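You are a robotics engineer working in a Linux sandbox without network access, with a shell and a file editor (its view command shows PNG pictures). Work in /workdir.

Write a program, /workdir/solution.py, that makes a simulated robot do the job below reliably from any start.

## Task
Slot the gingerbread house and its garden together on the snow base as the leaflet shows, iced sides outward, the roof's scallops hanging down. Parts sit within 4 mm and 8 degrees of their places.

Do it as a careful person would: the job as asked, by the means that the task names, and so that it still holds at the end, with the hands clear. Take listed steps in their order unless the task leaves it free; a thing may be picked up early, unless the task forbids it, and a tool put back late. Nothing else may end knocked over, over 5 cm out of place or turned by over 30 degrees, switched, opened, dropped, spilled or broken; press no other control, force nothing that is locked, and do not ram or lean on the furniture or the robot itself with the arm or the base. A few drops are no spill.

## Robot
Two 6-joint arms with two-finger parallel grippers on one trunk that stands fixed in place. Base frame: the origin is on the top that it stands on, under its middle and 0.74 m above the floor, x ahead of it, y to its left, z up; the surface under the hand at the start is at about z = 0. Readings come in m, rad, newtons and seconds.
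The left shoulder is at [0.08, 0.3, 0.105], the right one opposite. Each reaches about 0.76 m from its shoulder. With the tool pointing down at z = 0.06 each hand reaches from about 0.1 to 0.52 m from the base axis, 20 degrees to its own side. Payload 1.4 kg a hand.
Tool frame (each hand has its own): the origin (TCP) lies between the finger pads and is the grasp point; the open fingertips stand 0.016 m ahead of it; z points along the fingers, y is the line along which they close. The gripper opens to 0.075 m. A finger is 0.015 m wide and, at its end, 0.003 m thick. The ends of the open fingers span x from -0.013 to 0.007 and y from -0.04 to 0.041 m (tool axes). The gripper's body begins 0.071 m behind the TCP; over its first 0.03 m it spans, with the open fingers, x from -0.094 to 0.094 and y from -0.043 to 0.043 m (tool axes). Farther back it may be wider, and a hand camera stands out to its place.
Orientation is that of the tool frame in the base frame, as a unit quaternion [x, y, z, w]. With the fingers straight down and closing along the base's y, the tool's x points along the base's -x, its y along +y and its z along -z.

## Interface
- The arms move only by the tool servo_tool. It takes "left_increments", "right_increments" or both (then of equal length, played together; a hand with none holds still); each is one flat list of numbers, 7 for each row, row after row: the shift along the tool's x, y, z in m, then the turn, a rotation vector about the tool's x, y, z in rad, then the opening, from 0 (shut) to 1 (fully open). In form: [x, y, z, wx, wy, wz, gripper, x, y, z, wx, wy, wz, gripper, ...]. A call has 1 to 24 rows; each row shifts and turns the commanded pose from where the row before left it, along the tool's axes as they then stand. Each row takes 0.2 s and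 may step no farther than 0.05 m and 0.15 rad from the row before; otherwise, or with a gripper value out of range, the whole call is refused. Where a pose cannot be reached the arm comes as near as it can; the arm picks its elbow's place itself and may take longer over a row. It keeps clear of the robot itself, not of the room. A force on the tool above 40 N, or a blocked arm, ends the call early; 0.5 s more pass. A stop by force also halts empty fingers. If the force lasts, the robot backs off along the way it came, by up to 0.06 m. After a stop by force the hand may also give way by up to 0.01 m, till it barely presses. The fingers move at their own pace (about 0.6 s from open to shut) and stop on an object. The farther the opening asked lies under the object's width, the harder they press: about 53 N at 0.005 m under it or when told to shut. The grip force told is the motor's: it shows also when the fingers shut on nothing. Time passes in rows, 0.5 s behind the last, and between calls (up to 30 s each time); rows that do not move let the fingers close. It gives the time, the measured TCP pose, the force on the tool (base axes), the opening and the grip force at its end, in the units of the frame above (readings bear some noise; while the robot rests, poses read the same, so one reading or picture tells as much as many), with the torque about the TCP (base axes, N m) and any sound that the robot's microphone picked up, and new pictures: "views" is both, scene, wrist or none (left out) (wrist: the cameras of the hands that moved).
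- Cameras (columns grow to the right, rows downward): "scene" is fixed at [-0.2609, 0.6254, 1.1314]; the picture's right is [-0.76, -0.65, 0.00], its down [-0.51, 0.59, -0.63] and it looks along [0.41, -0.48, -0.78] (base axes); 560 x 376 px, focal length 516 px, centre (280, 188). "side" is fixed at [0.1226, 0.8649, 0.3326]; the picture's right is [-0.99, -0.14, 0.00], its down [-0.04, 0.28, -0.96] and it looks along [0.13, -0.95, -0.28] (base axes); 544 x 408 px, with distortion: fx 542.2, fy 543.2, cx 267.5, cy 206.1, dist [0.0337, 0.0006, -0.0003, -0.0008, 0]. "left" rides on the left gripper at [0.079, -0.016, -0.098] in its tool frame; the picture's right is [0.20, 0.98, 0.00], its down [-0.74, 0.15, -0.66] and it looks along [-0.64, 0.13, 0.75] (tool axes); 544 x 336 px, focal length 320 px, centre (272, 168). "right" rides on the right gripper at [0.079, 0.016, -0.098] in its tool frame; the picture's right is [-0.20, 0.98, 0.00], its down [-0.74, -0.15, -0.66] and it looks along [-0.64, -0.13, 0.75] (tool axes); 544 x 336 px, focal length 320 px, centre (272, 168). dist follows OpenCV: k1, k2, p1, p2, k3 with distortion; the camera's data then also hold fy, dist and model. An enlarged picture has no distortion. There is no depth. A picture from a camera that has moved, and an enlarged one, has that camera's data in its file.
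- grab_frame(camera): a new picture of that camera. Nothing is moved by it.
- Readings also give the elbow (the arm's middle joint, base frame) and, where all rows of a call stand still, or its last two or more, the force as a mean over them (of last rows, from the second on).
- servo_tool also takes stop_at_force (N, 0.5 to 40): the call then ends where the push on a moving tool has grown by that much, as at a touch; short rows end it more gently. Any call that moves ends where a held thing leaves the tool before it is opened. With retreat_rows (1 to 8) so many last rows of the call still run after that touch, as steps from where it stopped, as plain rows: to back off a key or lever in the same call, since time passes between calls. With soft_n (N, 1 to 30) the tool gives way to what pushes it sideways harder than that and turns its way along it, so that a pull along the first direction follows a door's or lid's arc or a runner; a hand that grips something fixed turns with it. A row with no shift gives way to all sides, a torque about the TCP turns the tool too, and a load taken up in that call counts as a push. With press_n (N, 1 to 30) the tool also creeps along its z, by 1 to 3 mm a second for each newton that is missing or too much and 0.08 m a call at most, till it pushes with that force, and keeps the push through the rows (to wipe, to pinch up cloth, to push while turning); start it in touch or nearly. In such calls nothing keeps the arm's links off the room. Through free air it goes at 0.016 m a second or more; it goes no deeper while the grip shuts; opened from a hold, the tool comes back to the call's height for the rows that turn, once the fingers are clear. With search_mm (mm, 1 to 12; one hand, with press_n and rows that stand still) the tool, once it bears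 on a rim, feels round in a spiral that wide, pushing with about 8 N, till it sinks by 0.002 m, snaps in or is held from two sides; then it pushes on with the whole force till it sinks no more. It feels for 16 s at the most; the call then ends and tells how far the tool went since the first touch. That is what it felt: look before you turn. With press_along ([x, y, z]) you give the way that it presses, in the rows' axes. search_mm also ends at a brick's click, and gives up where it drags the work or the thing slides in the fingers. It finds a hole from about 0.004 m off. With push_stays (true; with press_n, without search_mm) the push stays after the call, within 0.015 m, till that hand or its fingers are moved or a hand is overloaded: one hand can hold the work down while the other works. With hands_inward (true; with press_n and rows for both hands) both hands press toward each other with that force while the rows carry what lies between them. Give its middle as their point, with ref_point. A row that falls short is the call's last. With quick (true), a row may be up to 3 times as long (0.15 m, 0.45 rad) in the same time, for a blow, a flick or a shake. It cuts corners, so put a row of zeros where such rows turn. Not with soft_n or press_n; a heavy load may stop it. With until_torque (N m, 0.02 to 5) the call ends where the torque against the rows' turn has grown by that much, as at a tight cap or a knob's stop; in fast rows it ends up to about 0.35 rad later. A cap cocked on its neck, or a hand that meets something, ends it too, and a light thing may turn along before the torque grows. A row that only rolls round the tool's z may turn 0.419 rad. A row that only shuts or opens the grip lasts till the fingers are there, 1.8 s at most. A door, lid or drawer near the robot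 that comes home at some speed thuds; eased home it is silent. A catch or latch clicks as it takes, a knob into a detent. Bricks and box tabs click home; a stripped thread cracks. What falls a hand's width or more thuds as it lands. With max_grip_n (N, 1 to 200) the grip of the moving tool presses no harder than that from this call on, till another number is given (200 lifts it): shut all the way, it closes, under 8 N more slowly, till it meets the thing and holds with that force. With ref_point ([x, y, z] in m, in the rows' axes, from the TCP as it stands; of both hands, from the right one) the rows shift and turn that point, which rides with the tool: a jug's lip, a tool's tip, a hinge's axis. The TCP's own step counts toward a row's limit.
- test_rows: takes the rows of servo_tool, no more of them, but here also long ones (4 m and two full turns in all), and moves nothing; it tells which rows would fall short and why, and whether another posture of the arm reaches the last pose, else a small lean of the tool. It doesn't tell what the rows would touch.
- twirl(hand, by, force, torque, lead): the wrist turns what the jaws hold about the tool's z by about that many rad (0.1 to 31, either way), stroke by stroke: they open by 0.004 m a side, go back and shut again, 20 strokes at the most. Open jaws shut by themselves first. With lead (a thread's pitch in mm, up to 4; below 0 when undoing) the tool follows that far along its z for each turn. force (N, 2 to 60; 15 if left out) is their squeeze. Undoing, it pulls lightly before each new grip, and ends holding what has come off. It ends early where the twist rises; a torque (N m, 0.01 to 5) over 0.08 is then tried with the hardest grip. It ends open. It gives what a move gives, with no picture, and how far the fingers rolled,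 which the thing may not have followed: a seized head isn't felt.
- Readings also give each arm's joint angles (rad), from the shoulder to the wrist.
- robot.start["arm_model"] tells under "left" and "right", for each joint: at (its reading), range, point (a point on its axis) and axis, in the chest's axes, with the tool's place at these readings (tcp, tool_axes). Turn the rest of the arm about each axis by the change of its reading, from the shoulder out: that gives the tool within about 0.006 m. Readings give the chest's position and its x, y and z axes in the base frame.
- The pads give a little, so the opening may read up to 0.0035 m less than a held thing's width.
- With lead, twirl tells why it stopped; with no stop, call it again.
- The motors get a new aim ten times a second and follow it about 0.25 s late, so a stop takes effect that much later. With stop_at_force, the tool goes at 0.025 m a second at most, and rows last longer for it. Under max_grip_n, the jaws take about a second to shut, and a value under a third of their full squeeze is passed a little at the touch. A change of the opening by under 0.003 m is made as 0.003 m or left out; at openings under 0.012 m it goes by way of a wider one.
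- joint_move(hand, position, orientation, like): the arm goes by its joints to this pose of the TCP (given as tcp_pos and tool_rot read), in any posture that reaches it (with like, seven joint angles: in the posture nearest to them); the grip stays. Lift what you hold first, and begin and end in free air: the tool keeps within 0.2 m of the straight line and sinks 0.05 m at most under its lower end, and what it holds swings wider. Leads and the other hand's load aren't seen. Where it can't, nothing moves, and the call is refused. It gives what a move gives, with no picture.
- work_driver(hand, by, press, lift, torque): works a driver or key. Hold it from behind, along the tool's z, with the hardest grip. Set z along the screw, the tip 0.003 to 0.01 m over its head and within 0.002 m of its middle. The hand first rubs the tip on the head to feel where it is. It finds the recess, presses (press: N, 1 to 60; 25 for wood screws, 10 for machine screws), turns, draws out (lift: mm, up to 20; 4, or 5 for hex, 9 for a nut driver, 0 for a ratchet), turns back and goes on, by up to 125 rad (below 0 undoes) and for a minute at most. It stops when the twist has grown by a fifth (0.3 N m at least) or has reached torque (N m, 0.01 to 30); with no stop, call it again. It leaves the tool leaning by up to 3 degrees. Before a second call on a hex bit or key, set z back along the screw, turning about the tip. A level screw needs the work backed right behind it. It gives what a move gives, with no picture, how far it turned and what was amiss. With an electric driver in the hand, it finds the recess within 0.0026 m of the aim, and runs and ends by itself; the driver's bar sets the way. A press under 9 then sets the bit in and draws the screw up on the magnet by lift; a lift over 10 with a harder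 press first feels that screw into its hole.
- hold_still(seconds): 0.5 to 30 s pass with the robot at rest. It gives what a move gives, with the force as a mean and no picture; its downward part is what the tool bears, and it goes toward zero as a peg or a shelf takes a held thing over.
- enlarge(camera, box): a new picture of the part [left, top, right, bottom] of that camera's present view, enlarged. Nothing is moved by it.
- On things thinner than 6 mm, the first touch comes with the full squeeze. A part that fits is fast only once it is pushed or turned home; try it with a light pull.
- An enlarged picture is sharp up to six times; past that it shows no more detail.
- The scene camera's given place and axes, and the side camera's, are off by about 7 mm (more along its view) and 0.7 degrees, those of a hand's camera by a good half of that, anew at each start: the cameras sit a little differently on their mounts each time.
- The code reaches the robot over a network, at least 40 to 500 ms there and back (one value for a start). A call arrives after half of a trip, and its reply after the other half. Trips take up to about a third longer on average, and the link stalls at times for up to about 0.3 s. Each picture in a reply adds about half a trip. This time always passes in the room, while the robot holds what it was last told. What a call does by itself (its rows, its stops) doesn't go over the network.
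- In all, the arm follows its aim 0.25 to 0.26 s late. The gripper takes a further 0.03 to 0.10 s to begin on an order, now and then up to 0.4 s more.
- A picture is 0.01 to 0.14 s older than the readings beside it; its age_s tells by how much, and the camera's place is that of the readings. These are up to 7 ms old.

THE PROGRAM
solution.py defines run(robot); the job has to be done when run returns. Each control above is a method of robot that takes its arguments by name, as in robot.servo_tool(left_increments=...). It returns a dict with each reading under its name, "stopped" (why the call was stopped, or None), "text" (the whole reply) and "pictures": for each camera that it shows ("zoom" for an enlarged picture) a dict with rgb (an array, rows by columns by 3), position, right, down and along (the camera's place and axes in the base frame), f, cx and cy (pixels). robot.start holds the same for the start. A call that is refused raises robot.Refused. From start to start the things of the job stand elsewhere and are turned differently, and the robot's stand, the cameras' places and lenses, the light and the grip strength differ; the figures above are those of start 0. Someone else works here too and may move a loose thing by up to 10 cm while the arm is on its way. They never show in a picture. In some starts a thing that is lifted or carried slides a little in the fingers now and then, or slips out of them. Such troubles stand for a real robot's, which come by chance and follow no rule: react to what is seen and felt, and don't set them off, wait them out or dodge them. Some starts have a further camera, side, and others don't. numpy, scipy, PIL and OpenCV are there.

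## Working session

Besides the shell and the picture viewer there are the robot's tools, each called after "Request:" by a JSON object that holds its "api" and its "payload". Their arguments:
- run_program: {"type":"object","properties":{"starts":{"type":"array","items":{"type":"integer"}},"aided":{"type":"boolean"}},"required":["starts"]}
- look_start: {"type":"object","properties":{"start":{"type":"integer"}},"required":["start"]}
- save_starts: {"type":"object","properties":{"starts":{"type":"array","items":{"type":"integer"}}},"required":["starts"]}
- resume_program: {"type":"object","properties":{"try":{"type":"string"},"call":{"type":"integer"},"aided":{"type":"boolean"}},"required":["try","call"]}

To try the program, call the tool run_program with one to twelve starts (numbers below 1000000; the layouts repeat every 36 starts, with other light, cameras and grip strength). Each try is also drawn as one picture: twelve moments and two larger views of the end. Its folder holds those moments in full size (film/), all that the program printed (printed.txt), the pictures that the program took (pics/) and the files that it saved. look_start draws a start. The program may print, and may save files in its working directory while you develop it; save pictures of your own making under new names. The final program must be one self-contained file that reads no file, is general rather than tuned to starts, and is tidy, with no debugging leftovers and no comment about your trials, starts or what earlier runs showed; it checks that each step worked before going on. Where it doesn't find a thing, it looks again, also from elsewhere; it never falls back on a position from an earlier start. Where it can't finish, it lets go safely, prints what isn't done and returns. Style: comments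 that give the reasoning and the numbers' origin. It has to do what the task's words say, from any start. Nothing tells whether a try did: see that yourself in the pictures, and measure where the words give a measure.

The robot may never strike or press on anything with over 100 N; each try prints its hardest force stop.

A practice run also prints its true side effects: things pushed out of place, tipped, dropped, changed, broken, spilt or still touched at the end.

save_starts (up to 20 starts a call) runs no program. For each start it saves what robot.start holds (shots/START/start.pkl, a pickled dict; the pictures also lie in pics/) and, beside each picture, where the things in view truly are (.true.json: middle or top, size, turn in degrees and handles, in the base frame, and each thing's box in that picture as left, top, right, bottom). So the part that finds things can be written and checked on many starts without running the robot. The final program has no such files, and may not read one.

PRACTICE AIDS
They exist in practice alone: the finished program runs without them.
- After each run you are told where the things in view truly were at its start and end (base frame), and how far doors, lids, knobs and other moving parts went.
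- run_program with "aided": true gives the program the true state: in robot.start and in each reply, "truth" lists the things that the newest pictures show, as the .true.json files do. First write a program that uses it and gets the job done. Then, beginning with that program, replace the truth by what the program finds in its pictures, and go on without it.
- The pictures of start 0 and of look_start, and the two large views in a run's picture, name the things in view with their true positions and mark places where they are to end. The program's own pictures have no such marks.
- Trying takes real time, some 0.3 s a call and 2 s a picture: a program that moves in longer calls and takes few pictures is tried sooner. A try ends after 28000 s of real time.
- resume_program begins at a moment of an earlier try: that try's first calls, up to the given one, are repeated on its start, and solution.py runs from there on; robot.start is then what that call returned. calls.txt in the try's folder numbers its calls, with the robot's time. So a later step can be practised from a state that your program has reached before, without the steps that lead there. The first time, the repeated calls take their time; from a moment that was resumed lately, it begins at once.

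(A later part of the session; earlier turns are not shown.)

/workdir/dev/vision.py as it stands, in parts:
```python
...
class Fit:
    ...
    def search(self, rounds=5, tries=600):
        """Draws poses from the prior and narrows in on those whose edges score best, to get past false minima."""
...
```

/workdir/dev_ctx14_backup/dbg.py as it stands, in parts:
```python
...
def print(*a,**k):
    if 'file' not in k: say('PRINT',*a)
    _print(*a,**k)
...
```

```bash
cd /workdir/dev; cat dbg.py off.py x_full.py x_res.py; cat lg.sh; cat /tmp/k5.py; cat /tmp/k3.py; cat /tmp/smoke.py; ls /workdir; ls /workdir/tries 2>/dev/null | tail -12
```

```text
from job import *
#--
import pickle,time,os,sys,traceback,copy
np.set_printoptions(precision=1,suppress=True,linewidth=220)
LOG=[];NF=[0];T0=time.time()
def say(*a):
    with open('log.txt','a') as f: print('[%d %.0f]'%(CALLS[0],time.time()-T0),*a,file=f)
CALLS=[0];MARK=[0];LIMIT=[330,5400]
class Cap(BaseException): pass
class Rec:
    def __init__(s,robot): s.r=robot;s.start=robot.start;s.Refused=robot.Refused;s.last=None
    def __getattr__(s,n):
        if n.startswith('__'): raise AttributeError(n)
        def f(**k):
            CALLS[0]+=1
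            if CALLS[0]-MARK[0]>LIMIT[0] or time.time()-T0>LIMIT[1]: raise Cap()
            r=getattr(s.r,n)(**k);s.last=r
            LOG.append((CALLS[0],n,k,{a:b for a,b in r.items() if a!='pictures'}))
            if r.get('stopped') or 'sound' in r['text'] or 'heard' in r['text']: say('REPLY',r.get('stopped'),[l for l in r['text'].splitlines() if 'sound' in l or 'heard' in l])
            return r
        return f
def overlay(fit,k=0,scale=1.5):
    p=fit.probes[k];v=p.view
    im=cv2.resize(np.ascontiguousarray(v.rgb[:,:,::-1]),None,fx=scale,fy=scale,interpolation=cv2.INTER_CUBIC)
    if len(p.px):
        at=p.linearise([])[0];found,score=p.peaks(at,1.0)
        good=(score>0.65)&(np.abs(found-at)<1.2)
        for q,g in zip(p.px+p.normal*at[:,None],good):
            cv2.circle(im,tuple(np.rint(((q+0.5)*scale-0.5)*16).astype(int)),14,(0,255,0) if g else (255,0,255),-1,cv2.LINE_AA,4)
    return im
def dump(obj,name):
    class P(pickle.Pickler):
        def persistent_id(s,o):
            if isinstance(o,Rec) or type(o).__name__=='FakeRobot': return 'robot'
            for k,v in NAMED.items():
                if o is v: return k
        def reducer_override(s,o):
            if type(o) is View: return (_mkview,({k:v for k,v in o.__dict__.items() if k not in('log','mount')},),{'mount':o.mount})
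            return NotImplemented
    with open(name,'wb') as f: P(f).dump(obj)
def _mkview(d):
    v=View.__new__(View);v.__dict__.update(d);v.log=np.log(v.rgb.astype(np.float32)+12);return v
NAMED={**{'S_'+k:v for k,v in SHAPES.items()},'POLE':POLE,'ROOM':ROOM,**{'L%d'%k:v for k,v in LINK_SHAPES.items()},**{'c_'+c.__name__:c for c in(Thing,View,Tie,Shape,Arm,Cell,Grasps,Balls,Builder,Place,Leg)},'BLANKET':BLANKET,'mk':_mkview}
def load(name,robot):
    class U(pickle.Unpickler):
        def persistent_load(s,k): return robot if k=='robot' else NAMED[k]
    with open(name,'rb') as f: o=U(f).load()
    for c in o:
        if isinstance(c,Cell): c.arms['left'].partner,c.arms['right'].partner=c.arms['right'],c.arms['left']
    return o
_fit=Cell.fit;FITS=[]
_run=Fit.run
def run_(s): FITS.append(s);return _run(s)
Fit.run=run_
SAVE=[True]
def save_fit(f,n):
    if not SAVE[0]: return
    ims=[overlay(f,i,1.0) for i in range(len(f.probes))];H=max(i.shape[0] for i in ims)
    cv2.imwrite('f%03d.jpg'%n,np.hstack([np.pad(i,((0,H-i.shape[0]),(0,0),(0,0))) for i in ims]))
def fit_(self,views,focus=None,*a,**k):
    NF[0]+=1
    if SAVE[0]: dump((self,views,(focus,)+a,k),'f%03d.pkl'%NF[0])
    self.scenery();before={arm.hand:arm.tool() for arm in self.arms.values()};seats={h:x.seat for h,x in self.arms.items()}
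    del FITS[:];t=time.time();r=_fit(self,views,focus,*a,**k)
    f=min(FITS,key=lambda f:abs(f.support(focus.thing)-r)) if focus else FITS[0]
    s='fit %d %.1fs x%d%s share %.2f'%(NF[0],time.time()-t,len(FITS),'W' if f is not FITS[0] else '',r)
    for v in views: s+=' | %s f%.0f %.2f d%s'%(v.mount.name,v.f,f.support(view=v),twist(inv(before[v.mount.name])@v.mount.T)*1e3 if v.mount.name in before else '')
    for th in f.free:
        if th.name in SHAPES: s+='\n      %s %.2f at %s sd %s'%(th.name,f.support(th),show(th.T),np.sqrt(np.diag(f.spread(th)))*1e3)
    for h,x in self.arms.items():
        if x.held:
            d=twist(x.seat@inv(seats[h]))*1e3;s+=' seat d%s'%d
            if np.linalg.norm(d[:3])>2.5 or abs(d[4])>50: say('SEATJUMP',NF[0],d,'share %.2f'%r)
    say(s);save_fit(f,NF[0])
    return r
_polish=Cell.polish
def polish_(self,focus,snaps,*a):
    NF[0]+=1;del FITS[:];r=_polish(self,focus,snaps,*a)
    f=min(FITS,key=lambda f:abs(f.support(focus.thing)-r))
    say('polish',NF[0],focus.thing.name,'%.2f'%r,'x%d'%len(FITS),show(focus.thing.T));save_fit(f,NF[0]);return r
def show(T): return '%s %s'%(T[:3,3]*1e3,Rot.from_matrix(T[:3,:3]).as_euler('xyz',degrees=True))
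def install(): Cell.fit=fit_;Cell.polish=polish_
def checkpoint(obj,tag):
    dump((CALLS[0],obj),'c_%s.pkl'%tag);say('CHECKPOINT',tag,'call',CALLS[0])
def resume(path,robot):
    n,obj=load(path,robot);MARK[0]=CALLS[0]=n;return obj
def onethread():
    import ctypes,warnings,resource
    warnings.showwarning=lambda m,c,f,l,*a: say('WARN',m,l)
    say({k:v for k,v in os.environ.items() if 'THREAD' in k},os.cpu_count())
    cv2.setNumThreads(1)
        lib=ctypes.CDLL(path)
        for n in ('scipy_openblas_set_num_threads64_','scipy_openblas_set_num_threads','openblas_set_num_threads64_','openblas_set_num_threads'):
            if hasattr(lib,n): getattr(lib,n)(1)
_print=print
def print(*a,**k):
    if 'file' not in k: say('PRINT',*a)
    _print(*a,**k)
def guarded(main):
    def run(robot):
        install();onethread()
        try: main(Rec(robot))
        except Cap: say('CAP');print('CAP')
        except Exception: say(traceback.format_exc());print(traceback.format_exc()[-600:])
        say('END cpu %.0f'%time.process_time())
        pickle.dump(LOG,open('calls.pkl','wb'))
    return run

def trace(cls,*names):
    for n in names:
        def wrap(f,n=n):
            def g(self,*a,**k):
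                c=CALLS[0]
                try: r=f(self,*a,**k)
                except Exception as e:
                    say('  !',n,type(e).__name__,[getattr(x,'name',x) for x in e.args],traceback.format_exc() if isinstance(e,ValueError) else '');raise
                arm=self if isinstance(self,Arm) else a[0] if a and isinstance(a[0],Arm) else a[0].arm if a and isinstance(a[0],Leg) else None
                t=''
                if arm is not None:
                    t=arm.hand+' tcp '+show(arm.tool())+' open %.1f F%.1f'%(arm.opening*1e3,arm.squeeze)
                    if arm.held and PLACE:
                        P=arm.tool()@arm.seat;G=PLACE[0].goal();tips=TIPS[PLACE[0].kind]
                        t=arm.hand[0]+' tips %s rot %s F%.1f f%s'%(np.array2string(((move(P,tips)-move(G,tips))*1e3).ravel()),np.degrees(twist(P@inv(G))[3:]),arm.squeeze,arm.force)
                elif a and isinstance(a[0],Thing): t=a[0].name+' '+show(a[0].T)
                elif a and isinstance(a[0],Place): t=a[0].name+' '+(show(a[0].part.T) if a[0].part else 'EMPTY')
                out='' if r is None or isinstance(r,(dict,Fit,View)) else r.name if isinstance(r,Place) else '%.2f'%r if isinstance(r,float) else r
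                if n=='spot': out='%.2f %s'%(r[0],show(r[1]));t=a[0].name
                if isinstance(r,Leg): out='%s %s -> %s grasp %s w%.0f'%(r.arm.hand,show(r.part.T),r.place.name+' '+show(r.place.T),show(r.grasp),r.width*1e3)
                say('  >',n,'(%d)'%(CALLS[0]-c),t,out)
                return r
            return g
        setattr(cls,n,wrap(getattr(cls,n)))
PLACE=[]
def full_trace():
    trace(Builder,'next_leg','approach','take','look','bring','insert','deliver','inspect','confirm','fill','spot','find','likeness','review','straighten','lift','mesh')
    trace(Arm,'pinch','dip')
    t0=Arm.settle
    def settle(s,T,p,*a):
        c=CALLS[0];r=t0(s,T,p,*a);say('  settle (%d)'%(CALLS[0]-c),r*1e3,a);return r
    Arm.settle=settle
    s0=Arm.slide
    def slide(s,T,*a):
        r=s0(s,T,*a);m=np.linalg.norm((s.tool()-T)[:3,3])
        if m>.004: say('SLIDEMISS %.1f'%(m*1e3),s.hand,s.held and s.held.name,s.force)
        return r
    Arm.slide=slide
    b0=Builder.bring
    def bring(s,leg,place,*a): PLACE[:]=[place];return b0(s,leg,place,*a)
    Builder.bring=bring
    c0=Builder.carry
    def carry(s,leg): del PLACE[:];return c0(s,leg)
    Builder.carry=carry
    f0=Builder.fill
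    def fill(s,place):
        MARK[0]=CALLS[0];say('=====',place.name);checkpoint((s,),'%02d'%s.places.index(place));return f0(s,place)
    Builder.fill=fill
# offline helper: a fake robot from a saved start
from dbg import *
class FakeRobot: pass
def fake(s):
    r=FakeRobot();r.start=pickle.load(open(f'/workdir/shots/{s}/start.pkl','rb'))
    c=Builder(r);c.locate(r.start['pictures']);return c
import dbg
from v import sheet
def refit(d,n):
    c,views,a,k=load(f'/workdir/runs/{d}/f{n:03d}.pkl',FakeRobot())
    return c,views,a,k
def wire(view,things,box,scale,only=None):
    """crop with thin model edges"""
    x0,y0,x1,y1=box
    im=cv2.resize(np.ascontiguousarray(view.rgb[y0:y1,x0:x1,::-1]),None,fx=scale,fy=scale,interpolation=cv2.INTER_CUBIC)
    pts,al,ow=Probes.edge_points(view,things,.35,[])
    px,z=view.project(pts);ok=(px>(x0,y0)).all(1)&(px<(x1,y1)).all(1)&(z>.02);px=px[ok];z=z[ok]
    dep=Caster(view,things).cast(px[:,None]+np.array([[.03,.02],[-.03,-.02],[.02,-.03],[-.02,.03]]))[1].max(1)
    for q in px[dep>z-.0012]: cv2.circle(im,tuple(np.rint(((q-(x0,y0)+.5)*scale-.5)*16).astype(int)),10,(0,255,0),-1,cv2.LINE_AA,4)
    return im
from dbg import *
#--
full_trace()
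run=guarded(run)
from dbg import *
#--
full_trace()
def main(robot):
    b,=resume('/workdir/runs/@RUN/c_@CK.pkl',robot)
    for p in b.places: p.failed=getattr(p,'failed',[])
    for p in b.places[:@UPTO]:
        if b.is_open(p): b.fill(p)
    with b.trying('review'): b.review()
    print([p.name for p in b.places if not p.part])
run=guarded(main)
#!/bin/bash
# usage: lg.sh rundir from to [extra grep -v pattern] -> condensed log between calls
awk -F'[][ ]' -v a=${2:-0} -v b=${3:-99999} '/^\[[0-9]/{n=$2} n>=a&&n<=b' /workdir/runs/$1*/log.txt | grep -v "^      \|\] fit\|CHECKP\|! next_leg\|> fill\|> deliver${4:+\|$4}" | sed -E 's/ +/ /g; s/\[ /[/g; s/ \]/]/g; s/ EMPTY//; s/^\[([0-9]+) [0-9]+\]/\1/' | cut -c1-150
import sys,warnings;sys.path.insert(0,'/workdir/dev');warnings.simplefilter('ignore')
from off import *
for d,n in [('066_start41',132),('066_start41',133),('066_start41',134),('066_start41',141),('066_start43',103),('066_start43',110),('066_start43',137),('066_start45',121),('066_start41',41),('066_start43',38),('066_start38',83)]:
    c,views,a,k=refit(d,n);v=views[0];arm=c.arms[v.mount.name]
    things=c.scenery();T0=arm.body.T
    f=Fit([(v,things)],[Tie(arm.body,None,T0,arm.doubt()[0]+np.diag([.003]*3+[.025]*3)**2)]).run()
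    tw=twist(inv(T0)@arm.body.T)
    fr=arm.frames(arm.q);ax=joint_axes(arm.hand,fr);R=T0[:3,:3]
    J=np.vstack([(np.cross(ax,fr[6,:3,3]-fr[:6,:3,3])@R).T/.2,(ax@R).T]);b=np.r_[tw[:3]/.2,tw[3:]]
    dq=np.linalg.solve(J.T@J+.01*np.eye(6),J.T@b)
    print(d[4:],n,arm.hand[0],'n',len(f.probes[0].px),'sup %.2f'%f.support(view=v),'tw',tw*1e3,'dq',dq*1e3,'q',arm.q,'tau',arm.weight_torques(arm.q)[3:]*10,'play',arm.play)
import sys,warnings;sys.path.insert(0,'/workdir/dev');warnings.simplefilter('ignore')
from off import *
ims=[]
for d,n in eval(sys.argv[1]):
    c,views,a,k=refit(d,n);v=views[0];part=a[0].thing
    px=v.project(move(part.T,part.shape.middle))[0].astype(int);R=int(sys.argv[2]) if len(sys.argv)>2 else 50
    x0,y0=np.clip(px-R,0,v.size-2*R)
    raw=cv2.resize(np.ascontiguousarray(v.rgb[y0:y0+2*R,x0:x0+2*R,::-1]),(300,300),interpolation=cv2.INTER_CUBIC)
    ims.append(np.vstack([raw,cv2.resize(wire(v,c.scenery(),(x0,y0,x0+2*R,y0+2*R),3),(300,300))]))
cv2.imwrite('/tmp/k3.png',np.hstack(ims))
# runs bring/lift/straighten etc. against a robot that just echoes, to catch plain Python errors
import sys,os,warnings; os.makedirs('/tmp/smoke',exist_ok=True); os.chdir('/tmp/smoke'); sys.path.insert(0,'/workdir/dev'); warnings.simplefilter('ignore')
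from off import *
import dbg
dbg.SAVE[0]=False
FakeRobot.Refused=KeyError
r=FakeRobot();r.start=pickle.load(open('/workdir/shots/0/start.pkl','rb'))
full_trace()
c=Builder(r);c.stand_at(shift(.05,.1,0))
for hand,arm in c.arms.items(): arm.q=PARKED[0].copy()
c.lost=[]
c.parts+= [Thing('chimney',SHAPES['chimney'],at(300,-300,9)),Thing('gumdrop',SHAPES['gumdrop'],at(371,-233,9)),Thing('gumdrop',SHAPES['gumdrop'],at(486,-354,9))]
def send(s,commands):
    s.order=np.array(commands[-1])
    if len(commands)==1 or True: s.q=s.order-s.friction(s.order)*s.heading
    s.opening=s.grip*.075
Arm.send=send
def follow(s,path): s.q=np.array(path[-1]);s.order=s.q
Arm.follow=follow
Arm.relax=lambda s:None
def open_to(s,w): s.grip=w/.075;s.opening=w;s.squeeze=0
Arm.open_to=open_to
def pinch(s,w,q): s.opening=w;s.squeeze=5;return 5
Arm.pinch=pinch;Arm.clamp=lambda s,f:pinch(s,.01,0)
Arm.settle=lambda s,T,*a:s.follow([s.joints(T)])
Arm.align=lambda s,T,*a:s.follow([s.joints(T)])
Arm.dip=lambda s,d,p:s.follow([s.joints(shift(0,0,-d)@s.tool())])
Cell.picture=lambda s,h,p=None:View(r.start['pictures'][h],s.arms[h].body,s.arms[h].eye)
Cell.fit=lambda s,*a,**k:.8
N=[0]
def polish(s,focus,sn,*a):
    if focus.thing.name=='ridge' and N[0]==0: N[0]=1;focus.thing.T=shift(.003,0,0)@focus.thing.T
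    return .8
Cell.polish=polish
Cell.wake=lambda s:None
Cell.survey=lambda s:None
open('log.txt','w')
c.build()
print([p.name for p in c.places if not(p.part and p.holds(p.part,p.T))])
dev
dev_ctx10_backup
dev_ctx12_backup
dev_ctx13_backup
dev_ctx14_backup
dev_ctx7_backup
dev_ctx8_backup
dev_ctx9_backup
log.txt
pics
runs
shots
solution.py
start0
```

```bash
cd /workdir; rm -rf dev_ctx15_backup; cp -r dev dev_ctx15_backup; ls runs | tail -30 | tr '\n' ' '; echo; for d in runs/05[5-9]* runs/06*; do grep -H SEATJUMP $d/log.txt 2>/dev/null; done | sed -E 's/ +/ /g; s/runs\///; s/\/log.txt//' | awk '{print}' | head -70; df -h /workdir | tail -1
```

```text
059_start1 059_start13 059_start6 060_start1 060_start13 060_start37 060_start5 060_start7 060_start73 061_start13 061_start14 061_start15 061_start17 061_start18 061_start3 062_start0 063_start18 064_start0 064_start13 064_start15 064_start18 064_start19 064_start3 065_start0 066_start38 066_start41 066_start42 066_start43 066_start45 066_start52 
058_start10:[1067 2315] SEATJUMP 164 [ -3. 0.1 0. -0.8 -33.6 -0. ] share 0.65
058_start10:[1326 2784] SEATJUMP 203 [-1.6 0.2 -4. 0.3 -9.3 1.8] share 0.63
058_start11:[1071 2097] SEATJUMP 166 [ -1.5 -0.3 2. 0.6 -11.5 -1.2] share 0.48
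058_start12:[644 1337] SEATJUMP 105 [ -3.7 -0.1 -4.6 1.4 -14.1 -0.1] share 0.69
058_start12:[1052 2077] SEATJUMP 163 [ 1.8 0.9 -2.6 -21.1 29.6 -6.6] share 0.81
058_start3:[700 1522] SEATJUMP 120 [ 1.6 -0.2 -1.5 0.3 -77.8 -0.2] share 0.50
061_start18:[744 1721] SEATJUMP 123 [-3.3 0. -3. -0.1 30.9 -0. ] share 0.61
061_start3:[898 2068] SEATJUMP 146 [-2.9 -0.5 -0.1 2.8 28.5 0.4] share 0.62
064_start15:[509 1051] SEATJUMP 78 [-1.2 0.2 -2.7 -1.6 -0.4 1.6] share 0.86
064_start15:[1060 2240] SEATJUMP 158 [ 2.2 1. -1.9 -18.2 70.5 -2.6] share 0.77
064_start15:[1067 2253] SEATJUMP 159 [ -1.7 -0.7 0.4 10.2 -74.2 -1. ] share 0.74
064_start19:[795 1875] SEATJUMP 131 [ 1.8 0.1 -1.8 -0.2 -7.3 -0.1] share 0.62
066_start38:[193 1187] SEATJUMP 69 [-4.3 0.3 -0.9 2.9 8.8 -2.3] share 0.69
066_start38:[314 1480] SEATJUMP 84 [ 1.2 -0.2 1.7 0.8 -109.9 -2.7] share 0.49
066_start41:[214 497] SEATJUMP 42 [ 0.2 -0.1 -3.3 -2.7 -0.4 -1.5] share 0.78
066_start41:[778 1741] SEATJUMP 118 [ -0.6 0.1 1.8 -1.4 -64.4 -0.7] share 0.62
066_start41:[969 2211] SEATJUMP 150 [ 3.1 0. -0.6 -0.3 -2.9 0.8] share 0.57
066_start41:[1031 2338] SEATJUMP 158 [ -0.5 -0.2 2.6 2. -19.8 1.1] share 0.53
066_start42:[855 1667] SEATJUMP 137 [ 2. -0.2 1.6 -0.4 491.3 -0.1] share 0.58
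066_start42:[1464 3169] SEATJUMP 340 [ 1.6 0.1 -0.1 5.5 -100.5 5.1] share 0.50
066_start42:[1777 3913] SEATJUMP 398 [ 2.4 0.2 -3.9 -0.2 41.2 0. ] share 0.46
066_start43:[204 454] SEATJUMP 43 [-1.7 0.6 -2.9 4. -9.7 -3.9] share 0.68
066_start43:[905 2026] SEATJUMP 152 [ 1.5 -0. -2. 0.4 -358.4 -0.4] share 0.57
066_start43:[910 2035] SEATJUMP 153 [-0.6 0. -5.6 1.3 18.3 0.4] share 0.63
066_start45:[200 454] SEATJUMP 42 [ 2.6 -0.3 -1.9 -4. 2.3 -5.6] share 0.82
066_start45:[234 510] SEATJUMP 47 [-0.6 -0. -0.1 0.5 60.6 1.2] share 0.73
066_start45:[248 535] SEATJUMP 49 [-0.4 -0. -0.6 2.7 75.3 1.5] share 0.64
066_start45:[262 560] SEATJUMP 51 [-0.3 -0.2 -0.2 2.1 90.6 0. ] share 0.65
066_start45:[341 708] SEATJUMP 62 [-0.1 0.1 0.5 -0.5 67.8 3.1] share 0.66
066_start45:[868 1642] SEATJUMP 142 [ 2.2 -0.6 2.5 -0.9 470.9 -0.2] share 0.58
/dev/vda        252G   35G   47G  44% /
```

```bash
cd /workdir/dev; cat plan.py; sed -n 1,140p model.py
```

```text
from arm import *
from scipy.sparse.csgraph import dijkstra
from scipy.spatial.distance import cdist
#--
# ---------------------------------------------------------------------------------------------------------------
# Planning: clearances, routes and grasps.
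# ---------------------------------------------------------------------------------------------------------------
RANDOM = np.random.default_rng(0)  # shared, so that a second try goes another way
LEEWAY = 0.014  # the open fingers are this much wider than what they are to take
SHY = 0.05  # the robot keeps the fingers about this much farther from the other arm than it does the links
LEVERS = np.array([0.42, 0.42, 0.38, 0.28, 0.22, 0.13])  # about how far (m) the hand's outermost bits go per rad


class Balls:
    """An arm that stands still, as an obstacle for the other. The robot itself stops its arms short of each other,
    so the balls are made larger than life."""

    def __init__(self, middles, radii):
        self.middles, self.radii = middles, radii + 0.012
        self.corners = np.vstack([middles - self.radii[:, None], middles + self.radii[:, None]])

    def distance(self, points, within):
        result = np.full(len(points), np.inf)
        large = self.radii > 0.02
        for group in filter(np.any, (large, ~large)):
            middles, radii = self.middles[group], self.radii[group]
            rows = (np.maximum(middles.min(0) - points, points - middles.max(0)).max(1) < within + radii.max()).nonzero()[0]
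            for chunk in np.array_split(rows, len(rows) // 20000 + 1):
                result[chunk] = np.minimum(result[chunk], (cdist(points[chunk], middles) - radii).min(1))
        return result


def gaps(points, radii, things, most=0.02):
    """The least gap, up to `most`, between the things and each set of balls (the last two axes of `points`)."""
    flat, radii = points.reshape(-1, 3), np.broadcast_to(radii, points.shape[:-1]).ravel()
    within, gap = radii + most, np.full(len(flat), float(most))
    lows, highs = (flat - within[:, None]).T.copy(), (flat + within[:, None]).T.copy()
    for thing in things:
        box = move(thing.T, thing.shape.corners)
        near = ((lows < box.max(0)[:, None]) & (highs > box.min(0)[:, None])).all(0).nonzero()[0]
        if len(near):
            gap[near] = np.minimum(gap[near], thing.shape.distance(move(inv(thing.T), flat[near]), within[near]) - radii[near])
    return gap.reshape(points.shape[:-1]).min(-1)


def clearance(arm, q, opening, things, load=None, most=0.02, sway=0.0):
    """The least gap for each row of joint angles. `load`: points in the tool's frame that ride along."""
    if not len(q):
        return np.zeros(0)
    points, radii = arm.balls(q, opening, sway)
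    if load is not None:
        points, radii = np.concatenate([points, move(arm.frames(q)[:, 6], load)], 1), np.r_[radii, np.zeros(len(load))]
    # The first five balls are the arm's own foot and upper arm. The robot stops the gripper about 15 mm short of them,
    # but lets the camera's balls (11 to 15) come right up.
    hand = np.r_[len(LINK_BALLS):len(LINK_BALLS) + 16, len(LINK_BALLS) + 16:len(radii):5]
    own = np.linalg.norm(points[:, hand, None] - points[:, None, :5], axis=3) - radii[hand, None] - radii[:5]
    own[:, 11:16] += 0.02
    shy = gaps(arm.frames(q)[:, 6:, :3, 3], SHY, [thing for thing in things if thing.name == 'arm'], most)
    return np.min([gaps(points[:, 2:], radii[2:], things, most), own.min((1, 2)) - 0.015, shy], 0)


def span(a, b):
    return np.linalg.norm((b - a) * LEVERS, axis=-1)


def route(arm, goal, things, load, margin=0.012):
    """Corners of a short free way in joint space, or None. Edges of a random map are tested only when they are wanted."""
    def gap(q):
        return clearance(arm, q, arm.opening, things, load, margin + 0.001)
    ends = np.array([arm.q, goal])
    end_gaps = gap(ends)
    end_gaps -= 0.001 + 0.25 * np.abs(end_gaps)
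    # Most ways go up, across and down, so each map has the ends raised by the shoulder, and drawn in by the elbow.
    lifts = np.array([(0, -up, bend * up, -0.5 * bend * up, 0, 0) for up in (0.07, 0.15, 0.3, 0.5, 0.8) for bend in (0, 0.7)])
    # Short ways are tried first. A large map has too many of those, so small ones are drawn again and again.
    for count in (0, *[25] * 6, *[60] * 6):
        nodes = ends[0] + RANDOM.uniform(-0.1, 1.1, (count, 1)) * (ends[1] - ends[0])
        nodes += RANDOM.standard_normal((count, 6)) * RANDOM.uniform(0.02, 0.16, (count, 1)) / np.maximum(LEVERS, 0.25)
        nodes[:, 1] -= RANDOM.uniform(0, 0.5, count)
        nodes = np.vstack([*(ends[:, None] + lifts * (RANDOM.uniform(0.5, 1.3, lifts.shape) if count else 1)), nodes])
        nodes = nodes[slack(nodes) > 0.06]
        nodes = np.vstack([ends, nodes[gap(nodes) > margin]])
        cost = span(nodes[:, None], nodes) + 0.03
        free = np.zeros(cost.shape, bool)
        for _ in range(150):
            length, previous = dijkstra(cost, indices=0, return_predecessors=True)
            if np.isinf(length[1]):
                break
            way = [1]
            while way[0]:
                way.insert(0, previous[way[0]])
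            for i, j in zip(way, way[1:]):
                if not free[i, j]:
                    q = np.linspace(nodes[i], nodes[j], int(cost[i, j] / 0.009))
                    # An end may be tighter than the margin; the way has to widen from there.
                    wanted = np.minimum(margin, (end_gaps + 0.06 * span(q[:, None], ends)).min(1))
                    if (gap(q) < wanted).any():
                        cost[i, j] = cost[j, i] = np.inf
                        break
                    free[i, j] = free[j, i] = True
            else:
                return nodes[way]
    return None


class Grasps:
    """All ways to hold a kind of part. `poses[k, c]` is the tool in the part's frame for grasp c, turned by the part's
    k-th symmetry. `cost` favours a grip over the part's middle, where a push from below doesn't swivel it."""

    def __init__(self, kind):
        shape = SHAPES[kind]
        folds = dict(stick=24, gumdrop=24, chimney=4, ridge=2).get(kind, 1)
        self.symmetries = turn(2, 2 * np.pi * np.arange(folds) / folds)
        across_x, across_z = turn(2, np.pi / 2), turn(0, np.pi / 2)
        # A pinch: its middle (mm), a turn that brings y to its direction, its width, how far (mm) ahead of the TCP, a cost.
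        if kind == 'stick':
            pinches = [((0, 0, z), np.eye(4), 10, ahead, abs(z - 42) / 60) for z in (26, 34, 42, 50) for ahead in (6, 12)]
        elif kind == 'gumdrop':
            pinches = [((0, 0, z), np.eye(4), 17, ahead, 0.0) for z in (9, 12) for ahead in (9, 13)]
            # One that lies can also be taken by its ends, if need be from above the board's edge beside it.
            pinches += [((0, 0, 10.3), across_z, 21.5, ahead, ahead / 10) for ahead in (12, 17.5)]
        elif kind == 'chimney':
            pinches = [((0, 0, z), np.eye(4), 20, ahead, 0.0) for z in (14, 20, 26) for ahead in (7, 12)]
            pinches += [((0, 0, 18), across_z, 36, 12, 0.5)]
        elif kind == 'ridge':
            # The roofs come up close under it, so the shallower the grip, the more the hand may lean.
            pinches = [((x, 0, z), np.eye(4), 36, ahead, abs(x) / 40 + (z - 4) / 8)
                       for x in range(-60, 61, 10) for z, ahead in ((4, 8), (5, 13), (7, 13))]
            pinches += [((x, y, 4), across_z, 8, 11, 2 + abs(x) / 40) for x in (-67, 67) for y in (-10, 0, 10)]
        else:
            grid = np.stack(np.meshgrid(np.arange(-66, 67, 6), np.arange(6, 118, 6)), -1).reshape(-1, 2)
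            inside = -outside(shape.solids[0][0] * 1000, grid)
            pinches = [((0, -u, v), across_x, 7, 7, abs(u) / 30 + max(0, 9 - deep) / 4)
                       for (u, v), deep in zip(grid, inside) if deep > 4.9]
        # The chimney has few pinches and may lie in a tight spot, so it gets finer steps.
        rolls = turn(1, np.radians(np.arange(0, 360, 5 if kind == 'chimney' else 15)))
        rolls = (rolls[:, None] @ turn(2, np.array([0, np.pi]))).reshape(-1, 4, 4)
        poses = np.concatenate([shift(np.array(p) / 1000) @ axis @ rolls @ shift(0, 0, -ahead / 1000)
                                for p, axis, _, ahead, _ in pinches])
        width, ahead, cost = (np.repeat([pinch[k] for pinch in pinches], len(rolls)) for k in (2, 3, 4))
        # How far the part reaches back between the fingers: the hand has to back off that much to come free.
        back = -move(inv(poses), SKINS[kind])
        depth = np.where((back[..., 0] > -0.012) & (back[..., 0] < 0.03 + np.maximum(back[..., 2], 0)), back[..., 2], -1).max(1)
        keep = (depth < 0.05) & (back[..., 2].max(1) < 0.075)
        self.poses, self.width, self.back = self.symmetries[:, None] @ poses[keep], width[keep] / 1000, depth[keep] + 0.026
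        self.cost = cost[keep] + np.maximum(depth[keep] - 0.015, 0) * 25
        self.opening = self.width + LEEWAY


def grasp_costs(arm, tools, back, opening, place, things, strict=True):
    """What it costs this arm to take or leave a part at each pose of its tool (inf: it can't). The part is to go
    straight up out of the place, and the open hand straight back. A plan is `strict`, to leave room for an uneven grip."""
    there, withdrawn, risen = q = arm.joints(np.array([tools, arm.withdrawn(tools, back), shift(0, 0, place.rise) @ tools]))
    room = slack(q).min(0)
    cost = np.where(room > (0.05 if strict else 0.02), 8 * np.maximum(0.2 - room, 0) + 0.4 * (1 + tools[..., 2, 2]), np.inf)
    for width in np.unique(opening):
        for step, shut in ((there, 0), (there, LEEWAY), (withdrawn, 0), ((there + withdrawn) / 2, 0), (risen, LEEWAY)):
            rows = np.isfinite(cost) & (opening == width)
            gap = clearance(arm, step[rows], width - shut, things, most=0.008)
            cost[rows] += np.where(gap > (0.001 if strict else 0), (0.008 - gap) ** 2 * 25000, np.inf)
        # The hand tilts by up to 3 degrees while it aims, so its back is better off with more room: near the house,
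        # and where a sweet lies among the other parts.
        in_house, strewn = place.name not in ('origin', 'rest'), place.name == 'origin' and place.kind in SWEETS
        rows = np.isfinite(cost) & (opening == width) & (in_house or strewn)
        cost[rows] += 300 * (0.005 - clearance(arm, there[rows], width - LEEWAY * in_house, things, most=0.005, sway=0.055))
    # Nothing should stand between the hand camera and the fingers.
    rows = np.isfinite(cost)
    sight = move(tools[rows], np.outer(np.arange(0.1, 0.8, 0.04), arm.eye[:3, 3]))
    cost[rows] += 1.5 * (gaps(sight, np.zeros(1), things, most=0.003) < 0.002)
    return cost
from vision import *
#--
# ---------------------------------------------------------------------------------------------------------------
# The kit. Sizes are in mm, measured in enlarged pictures. The kit's frame has z = 0 on the table, x toward the
# leaflet and y to the left. A flat part's frame has its origin in the middle of its foot, z up, the icing toward -x.
# ---------------------------------------------------------------------------------------------------------------
FRONT = np.array([[0, 0, -1.0], [-1, 0, 0], [0, 1, 0]])  # (right, up, out of the iced side) in a part's frame
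HOUSE_X, HOUSE_Y, SNOW_Z, SLOT_Z, MAT_Z, RACK_Z = 395, 25, 27, 17, 9, 12
SLOPE, LUG, SHOULDER = 114.8, 62.1, 106.3  # a gable's slope is |u| + v = SLOPE, from the lug up to the shoulder


def at(x, y, z, yaw=0.0):
    return shift(np.array([x, y, z]) / 1000) @ turn(2, np.radians(yaw))


def plate(outline, *piping, colour='icing'):
    shape = Shape().prism([outline], -3.5, 3.5, 'ginger', FRONT, bevel=0.45)
    for points in piping:
        shape.line(np.array(points, float), 3.9, 2.0, colour, FRONT)
    return shape.done()


def gable(*piping):
    half = [(38.7, 0), (40.7, 2), (40.7, 32), (49.3, 32), (49.3, 2), (51.3, 0), (65, 0), (65, 45.3), (73.6, 54), (68.6, 59),
            (LUG, SLOPE - LUG), (SLOPE - SHOULDER, SHOULDER), (5, SHOULDER), (5, 115.5), (2.5, 118)]
    wave = np.array([(9, 101), (14, 93.5), (20, 90), (25, 82.5), (30.5, 79.5), (35.5, 72), (41, 69), (46.5, 60.5), (52, 57.5)])
    return plate(mirrored(half), wave, wave * (-1, 1), *piping)


def ridge_strip():
    shape = Shape().prism([rect(-75, 75, -18, 18)] + [rect(x - 4.5, x + 4.5, -5.8, 5.8) for x in (-52, 52)], 0, 8, 'ginger')
    for x in (-31, 31):
        shape.prism([circle(x, 0, 12.3, 16), circle(x, 0, 9.7, 16)], 8, 14, 'icing')
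    return shape.prism([rect(-13.5, 13.5, -13.5, 13.5), rect(-10.7, 10.7, -10.7, 10.7)], 8, 14, 'icing').done()


def snow_base():
    slots = [(x, HOUSE_Y + side * y, a, b) for side in (-1, 1)
             for x, y, a, b in ((HOUSE_X, 45, 70.8, 4.25), (288, 72, 4.25, 10.8), (238, 60, 4.25, 30.8), (302, 26, 5.75, 5.75))]
    holes = [circle(x, y, a) if a == b else rect(x - a, x + a, y - b, y + b) for x, y, a, b in slots]
    shape = Shape().prism([rect(220, 480, -85, 135)] + holes, MAT_Z, SNOW_Z, 'snow', inside='hollow')
    for x, y, a, b in slots:
        shape.face(np.c_[rect(x - a, x + a, y - b, y + b), np.full(4, SLOT_Z)], 'hollow')
        rim = rect(x - a - 2.0, x + a + 2.0, y - b - 2.0, y + b + 2.0)
        shape.line(np.vstack([rim, rim[:1]]), SNOW_Z + 0.1, 1.5, 'rim')
    for k in range(5):
        shape.patch(circle(236 + 21 * k, HOUSE_Y - 4 * (-1) ** k, 8, 16), SNOW_Z + 0.25, 'dot')
    return shape.done()


# Racks: middle, half length, half length of the slot.
RACKS = ([(x, 250, 84, 76.7) for x in (240, 310, 390, 465)] + [(x, -200, 84, 76.7) for x in (400, 475)]
         + [(320, y, 38, 11.8) for y in (-155, -240)] + [(240, y, 38, 31.7) for y in (-155, -245)])


def board():
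    shape = Shape().box(210, 500, -395, 445, 0, 8, 'wood').box(214, 496, -391, 441, 8, MAT_Z, 'mat')
    for x, y, length, slot in RACKS:
        hole = rect(x - 4.3, x + 4.3, y - slot, y + slot)
        shape.prism([rect(x - 12, x + 12, y - length, y + length), hole], MAT_Z, 21, 'wood')
        shape.face(np.c_[hole, np.full(4, RACK_Z)], 'wood')
    shape.prism([rect(367, 473, -359, -331)] + [circle(x, -345, 5.75) for x in (385, 455)], MAT_Z, 27, 'wood')
    for x in (260, 340):
        shape.box(x - 5, x + 5, 367, 417, MAT_Z, 19, 'wood')
    return shape.done()


SHAPES = dict(
    wall=plate(mirrored([(70, 0), (70, 70), (58.3, 70), (56.3, 68), (56.3, 40), (47.7, 40), (47.7, 68), (45.7, 70)]),
               *[[(u + d, 26), (u + d, 50)] for u in (-22, 22) for d in (-11, 0, 11)],
               *[[(u - 11, v), (u + 11, v)] for u in (-22, 22) for v in (26, 38, 50)]),
    door=gable(np.vstack([[(16, 2)], circle(0, 36.4, 16, 9, 0, np.pi), [(-16, 2)]])),
    window=gable(circle(0, 50.5, 16, 17, 0, 2 * np.pi), [(-16, 50.5), (16, 50.5)], [(0, 34.5), (0, 66.5)]),
    roof=plate(rect(-75, 75, 0, 66), *[circle(u, 63.2 - 13.5 * row, 9.2, 5, np.pi, 2 * np.pi) for row in range(4)
                                       for u in np.arange(-54 - 9 * (row % 2), 64, 18)]),
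    tree=plate(mirrored([(10, 0), (10, 17), (27, 17), (12, 37), (21, 37), (7, 55), (13.5, 55), (0, 76)]),
               [(0, 69), (-7, 58), (7, 49), (-14, 40), (12, 30), (-19, 20)], colour='green'),
    man=plate(mirrored([(10, 0), (10, 12), (16, 13), (18, 19), (11, 31), (11, 37), (22, 36), (25, 41), (22, 46), (5.5, 49),
                        *circle(0, 59, 10, 6, -0.9, np.pi / 2).round(2)]), [(-19, 36), (-19, 44)], [(19, 36), (19, 44)]),
    fence=plate(mirrored([(30, 0), (30, 30), (24, 36), (18, 30), (12, 36), (6, 30), (0, 36)]),
                *[[(u, 14), (u, 32)] for u in range(-24, 25, 12)]),
    ridge=ridge_strip(),
    stick=Shape().lathe([(3.8, 0), (5, 1.3), (5, 58.7), (3.8, 60)], 'icing').done(),
    gumdrop=Shape().lathe([(7.5, 0), (8.6, 1.2), (8.6, 12), (5.6, 19.5), (1.5, 20.7)], 'red').done(),
    chimney=Shape().box(-9.9, 9.9, -9.9, 9.9, 0, 30.3, 'cocoa')
                   .prism([rect(-9.9, 9.9, -9.9, 9.9)], 30.3, 36, 'icing', bevel=0.9).done(),
    base=snow_base(), board=board())
SKINS = {kind: SHAPES[kind].skin() for kind in SHAPES if kind not in ('base', 'board')}

RACKED = [('wall', at(240, 250, RACK_Z)), ('wall', at(310, 250, RACK_Z)), ('roof', at(390, 250, RACK_Z)),
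          ('roof', at(465, 250, RACK_Z)), ('door', at(400, -200, RACK_Z)), ('window', at(475, -200, RACK_Z)),
          ('tree', at(320, -155, RACK_Z)), ('man', at(320, -240, RACK_Z)), ('fence', at(240, -155, RACK_Z)),
          ('fence', at(240, -245, RACK_Z)), ('ridge', at(300, 392, 19)), ('stick', at(385, -345, RACK_Z)),
          ('stick', at(455, -345, RACK_Z))]
SWEETS = ('gumdrop', 'gumdrop', 'chimney')  # these are strewn about

# A map of the table (m), and the height of the bare kit on it.
GRID = np.stack(np.meshgrid(np.arange(0.07, 0.58, 0.002), np.arange(-0.5, 0.53, 0.002), indexing='ij'), -1)
GROUND = np.max([(outside(loop, GRID.reshape(-1, 2)) < 0) * top for kind in ('base', 'board')
                 for loop, bottom, top, frame in SHAPES[kind].solids], 0).reshape(GRID.shape[:2])


def grounded(poses, points):
    """The poses, each lowered or raised till these points of a part just touch the ground."""
    points = move(poses, points)
    cells = np.clip(np.rint((points[..., :2] - GRID[0, 0]) / 0.002).astype(int), 0, np.array(GROUND.shape) - 1)
    return shift(np.outer((GROUND[cells[..., 0], cells[..., 1]] - points[..., 2]).max(1), (0, 0, 1))) @ poses


def camera_mount(hand):
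    """The hand camera's pose in the tool's frame, from the robot's data sheet."""
    s = SIDE[hand]
    axes = np.array([(0.2 * s, 0.98, 0), (-0.74, 0.15 * s, -0.66), (-0.64, 0.13 * s, 0.75)]).T
    return pose(Rot.from_matrix(axes).as_matrix(), (0.079, -0.016 * s, -0.098))


# A finger is a wedge, fitted to its outline in the hand camera. Rows: z, x from, x to, y from, y to (tool's frame).
FINGER = np.array([(-54, -78, 6.5, 3.2, 25.3), (-45, -61.4, 6.5, 2.9, 21.1), (-30, -45, 6.6, 1.8, 14.5),
                   (-16, -32.1, 6.8, 0.8, 8.2), (-4, -21, 6.6, 0, 5.6), (6, -11.9, 6.8, -0.3, 3.7),
                   (14, -4, 6.6, -0.3, 2.3), (16, -3.5, 5.3, 0.3, 1.9)])


def finger(side):
    rings = [np.array([(x1, y0, z), (x1, y1, z), (x0, min(y0 + 3, y1), z), (x0, y0, z)])[::side] * (1, side, 1)
             for z, x0, x1, y0, y1 in FINGER]
    return Shape().loft(rings, 'finger', -1).box(-97, 7, *sorted((side * 3.2, side * 26)), -70, -54, 'unknown', False).done()


FINGERS = {side: finger(side) for side in (1, -1)}

# What the arms must keep off: table, back wall, right wall, its foam panel, the cabinet, and the room that the leaflet
# may take (it leans back by 23 degrees or more and stands up to 50 mm to either side).
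UPRIGHT = np.array([[1, 0, 0], [0, 0, -1], [0, 1, 0]])  # the frame of an outline in x and z
ROOM = (Shape().box(-50, 720, -505, 540, -100, 0, 'table').box(725, 900, -700, 900, 0, 900, 'unknown')
        .box(-200, 900, -700, -545, 0, 900, 'unknown').box(-200, 260, -700, -495, 0, 900, 'unknown')
        .box(290, 900, 580, 900, 0, 205, 'unknown')
        .prism([[(515, 0), (760, 0), (760, 290), (638, 290)]], -310, 240, 'unknown', UPRIGHT).done())
# The camera pole, in the robot's frame.
POLE = (Shape().box(-45, 45, -45, 45, 0, 70, 'unknown')
        .prism([[(-25, 0), (25, 0), (-42, 500), (-92, 500)]], -25, 25, 'unknown', UPRIGHT).done())
```

```bash
cd /workdir; python3 - <<'E'
import glob,re
for f in sorted(glob.glob('runs/*/log.txt')):
    place=None
    for l in open(f,errors='ignore'):
        if '=====' in l: place=l.split('=====')[1].strip()
        m=re.search(r'seat d\[([^\]]*)\]',l)
        if m:
            d=[float(x) for x in m.group(1).split()]
            if len(d)==6 and abs(d[4])>130: print(f[5:-8],place,d,re.sub(' +',' ',l.strip())[:40])
E
```

```text
054_start2 window gable [-2.4, 0.1, -0.6, 3.7, 135.7, -1.1] wall 0.49 at [395.5 -19.7 17.2] [-0. 0.5
066_start42 right stick [2.0, -0.2, 1.6, -0.4, 491.3, -0.1] stick 0.58 at [323.5 -14.5 22.3] [-16.8 
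066_start43 chimney [1.5, -0.0, -2.0, 0.4, -358.4, -0.4] chimney 0.57 at [ 247.2 -359.1 37.7] [-1
066_start45 right stick [2.2, -0.6, 2.5, -0.9, 470.9, -0.2] stick 0.58 at [322.8 -12.9 21.1] [-17.2 
```

```bash
cd /workdir/dev; ./lg.sh 066_start43 880 945 | head -50; ./lg.sh 066_start45 850 900 | head -40
```

```text
884 > look (3) r tips [1.2 -6.4 19. 1.2 -6.1 19.1] rot [-0.8 0.3 -0.7] F3.4 f[0.4 0.1 0.6] 0.40
889 > look (3) r tips [0.9 -6.6 20.2 0.9 -6.3 20.4] rot [-2.5 0.4 -0.6] F3.3 f[-0.4 -0.1 0.3] 0.42
889 > bring (14) r tips [0.9 -6.6 20.2 0.9 -6.3 20.4] rot [-2.5 0.4 -0.6] F3.3 f[-0.4 -0.1 0.3] 
891 settle (1) [-0.5 0.6 -1.6 -1.5 -0.2 0.5] (0.002, 3)
895 > look (3) r tips [-0.2 0.8 7.1 -0.2 0.7 7.1] rot [-0.1 -0.1 0.1] F3.3 f[0.9 0.8 0.] 0.39
905 SEATJUMP 152 [1.5 -0. -2. 0.4 -358.4 -0.4] share 0.57
905 > look (3) r tips [2.3 -1.3 19. 2.3 -1.4 18.7] rot [-21.1 -0.6 0.] F3.5 f[-1.2 -0.1 -0.1] 0.57
907 > dip (1) r tips [3.5 -0.8 6.4 3.5 -0.9 7.3] rot [-19.7 2.1 0.5] F3.2 f[-3.2 0.9 10.8] 
910 SEATJUMP 153 [-0.6 0. -5.6 1.3 18.3 0.4] share 0.63
910 > look (3) r tips [3.7 -1.7 11.5 3.7 -1.8 12.4] rot [-18.6 2.2 0.5] F3.2 f[-3.2 0.9 10.8] 0.63
911 SLIDEMISS 5.3 right chimney [-2.3 2.2 -2.1]
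912 settle (1) [0.2 0.8 -0.6 -6. -0.6 2.6] (0.002, 3)
916 > look (3) r tips [-1.3 1.4 6.3 -1.3 1.2 6.4] rot [-0.3 0.4 0.4] F3.2 f[0.2 -0.4 -0.1] 0.55
929 > look (3) r tips [0.1 0.9 6.4 0.1 0.8 6.3] rot [-0.6 -0. 0.2] F3.1 f[1.1 -0.7 0.4] 0.57
940 > dip (1) r tips [0. 2.5 2.8 0. 2.4 3.2] rot [0.6 0.9 0.2] F4.0 f[-1.9 0. 7.9] 
943 > look (3) r tips [-0. 4.5 1.7 -0. 4.4 2.1] rot [2. 0.9 0.1] F4.0 f[-1.9 0. 7.9] 0.53
945 settle (1) [-0.3 1.4 0.1 -2. 0.6 1.4] (0.002, 3)
850 settle (1) [0.2 0.6 0.3 -1.3 -1. 1.3] (0.002, 3)
854 > look (3) r tips [-0.2 1.1 17.1 -0.2 1.1 17.1] rot [0.3 0.3 0.1] F28.7 f[-0.8 0.4 -0.2] 0.61
860 > look (3) r tips [1. 1.8 17.3 1. 1.8 17.3] rot [0.3 -0.1 0.2] F28.9 f[0.2 1.7 0.6] 0.59
861 > dip (1) r tips [-0.4 -1.2 2.9 -0.4 -1.2 2.9] rot [-2.5 1.3 0.1] F28.9 f[-0.5 -1.2 0.1] 
864 > look (3) r tips [-0.7 -1. 2.9 -0.7 -1. 2.9] rot [-2.4 1.5 0.1] F28.9 f[-0.5 -1.2 0.1] 0.41
865 > dip (1) r tips [-0.9 -1.7 -0.1 -0.9 -1.7 -0.1] rot [-3. 1.7 0.1] F27.8 f[-1.9 -1.2 5.] 
868 SEATJUMP 142 [2.2 -0.6 2.5 -0.9 470.9 -0.2] share 0.58
868 > look (3) r tips [20.3 -12.9 3.5 20.3 -12.9 3.5] rot [-16.5 -21.6 1.] F27.8 f[-1.9 -1.2 5.] 0.58
868 > insert (20) r tips [20.3 -12.9 3.5 20.3 -12.9 3.5] rot [-16.5 -21.6 1.] F27.8 f[-1.9 -1.2 5.] True
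874 > inspect (3) right tcp [294.2 8.1 95.8] [175.7 -15.2 -28.8] open 23.6 F0.0 
874 ===== tree
874 > next_leg (0) tree right [320. -155. 12.] [0. 0. 0.] -> tree [288. 97. 17.] [0. 0. 0.] grasp [-0. -0. 67.] [-180. 0. -90.] w7
883 settle (1) [0.5 0.1 0.4 -2.2 -0.2 1.9] (0.002, 3)
883 > approach (9) right tcp [320.4 -154.5 114.4] [179.9 -0.1 -89.8] open 20.8 F0.1 
886 settle (1) [0.2 -0.9 -0.8 1.5 -0.8 1.3] (0.0012,)
887 > pinch (1) right tcp [320.5 -154.1 79.2] [-179.9 -0. -89.7] open 6.8 F7.1 7.10
887 > take (4) right tcp [320.5 -154.1 79.2] [-179.9 -0. -89.7] open 6.8 F7.1 
888 > lift (1) right tcp [320.5 -153.9 101.1] [179.9 0.1 -89.9] open 6.8 F7.0 
898 > look (3) r tips [-6.1 2.5 22.9 -6.4 2.5 22.9] rot [-0.1 0.6 0.7] F7.3 f[-0.2 -0.3 -0.4] 0.58
898 > bring (10) r tips [-6.1 2.5 22.9 -6.4 2.5 22.9] rot [-0.1 0.6 0.7] F7.3 f[-0.2 -0.3 -0.4] 
```

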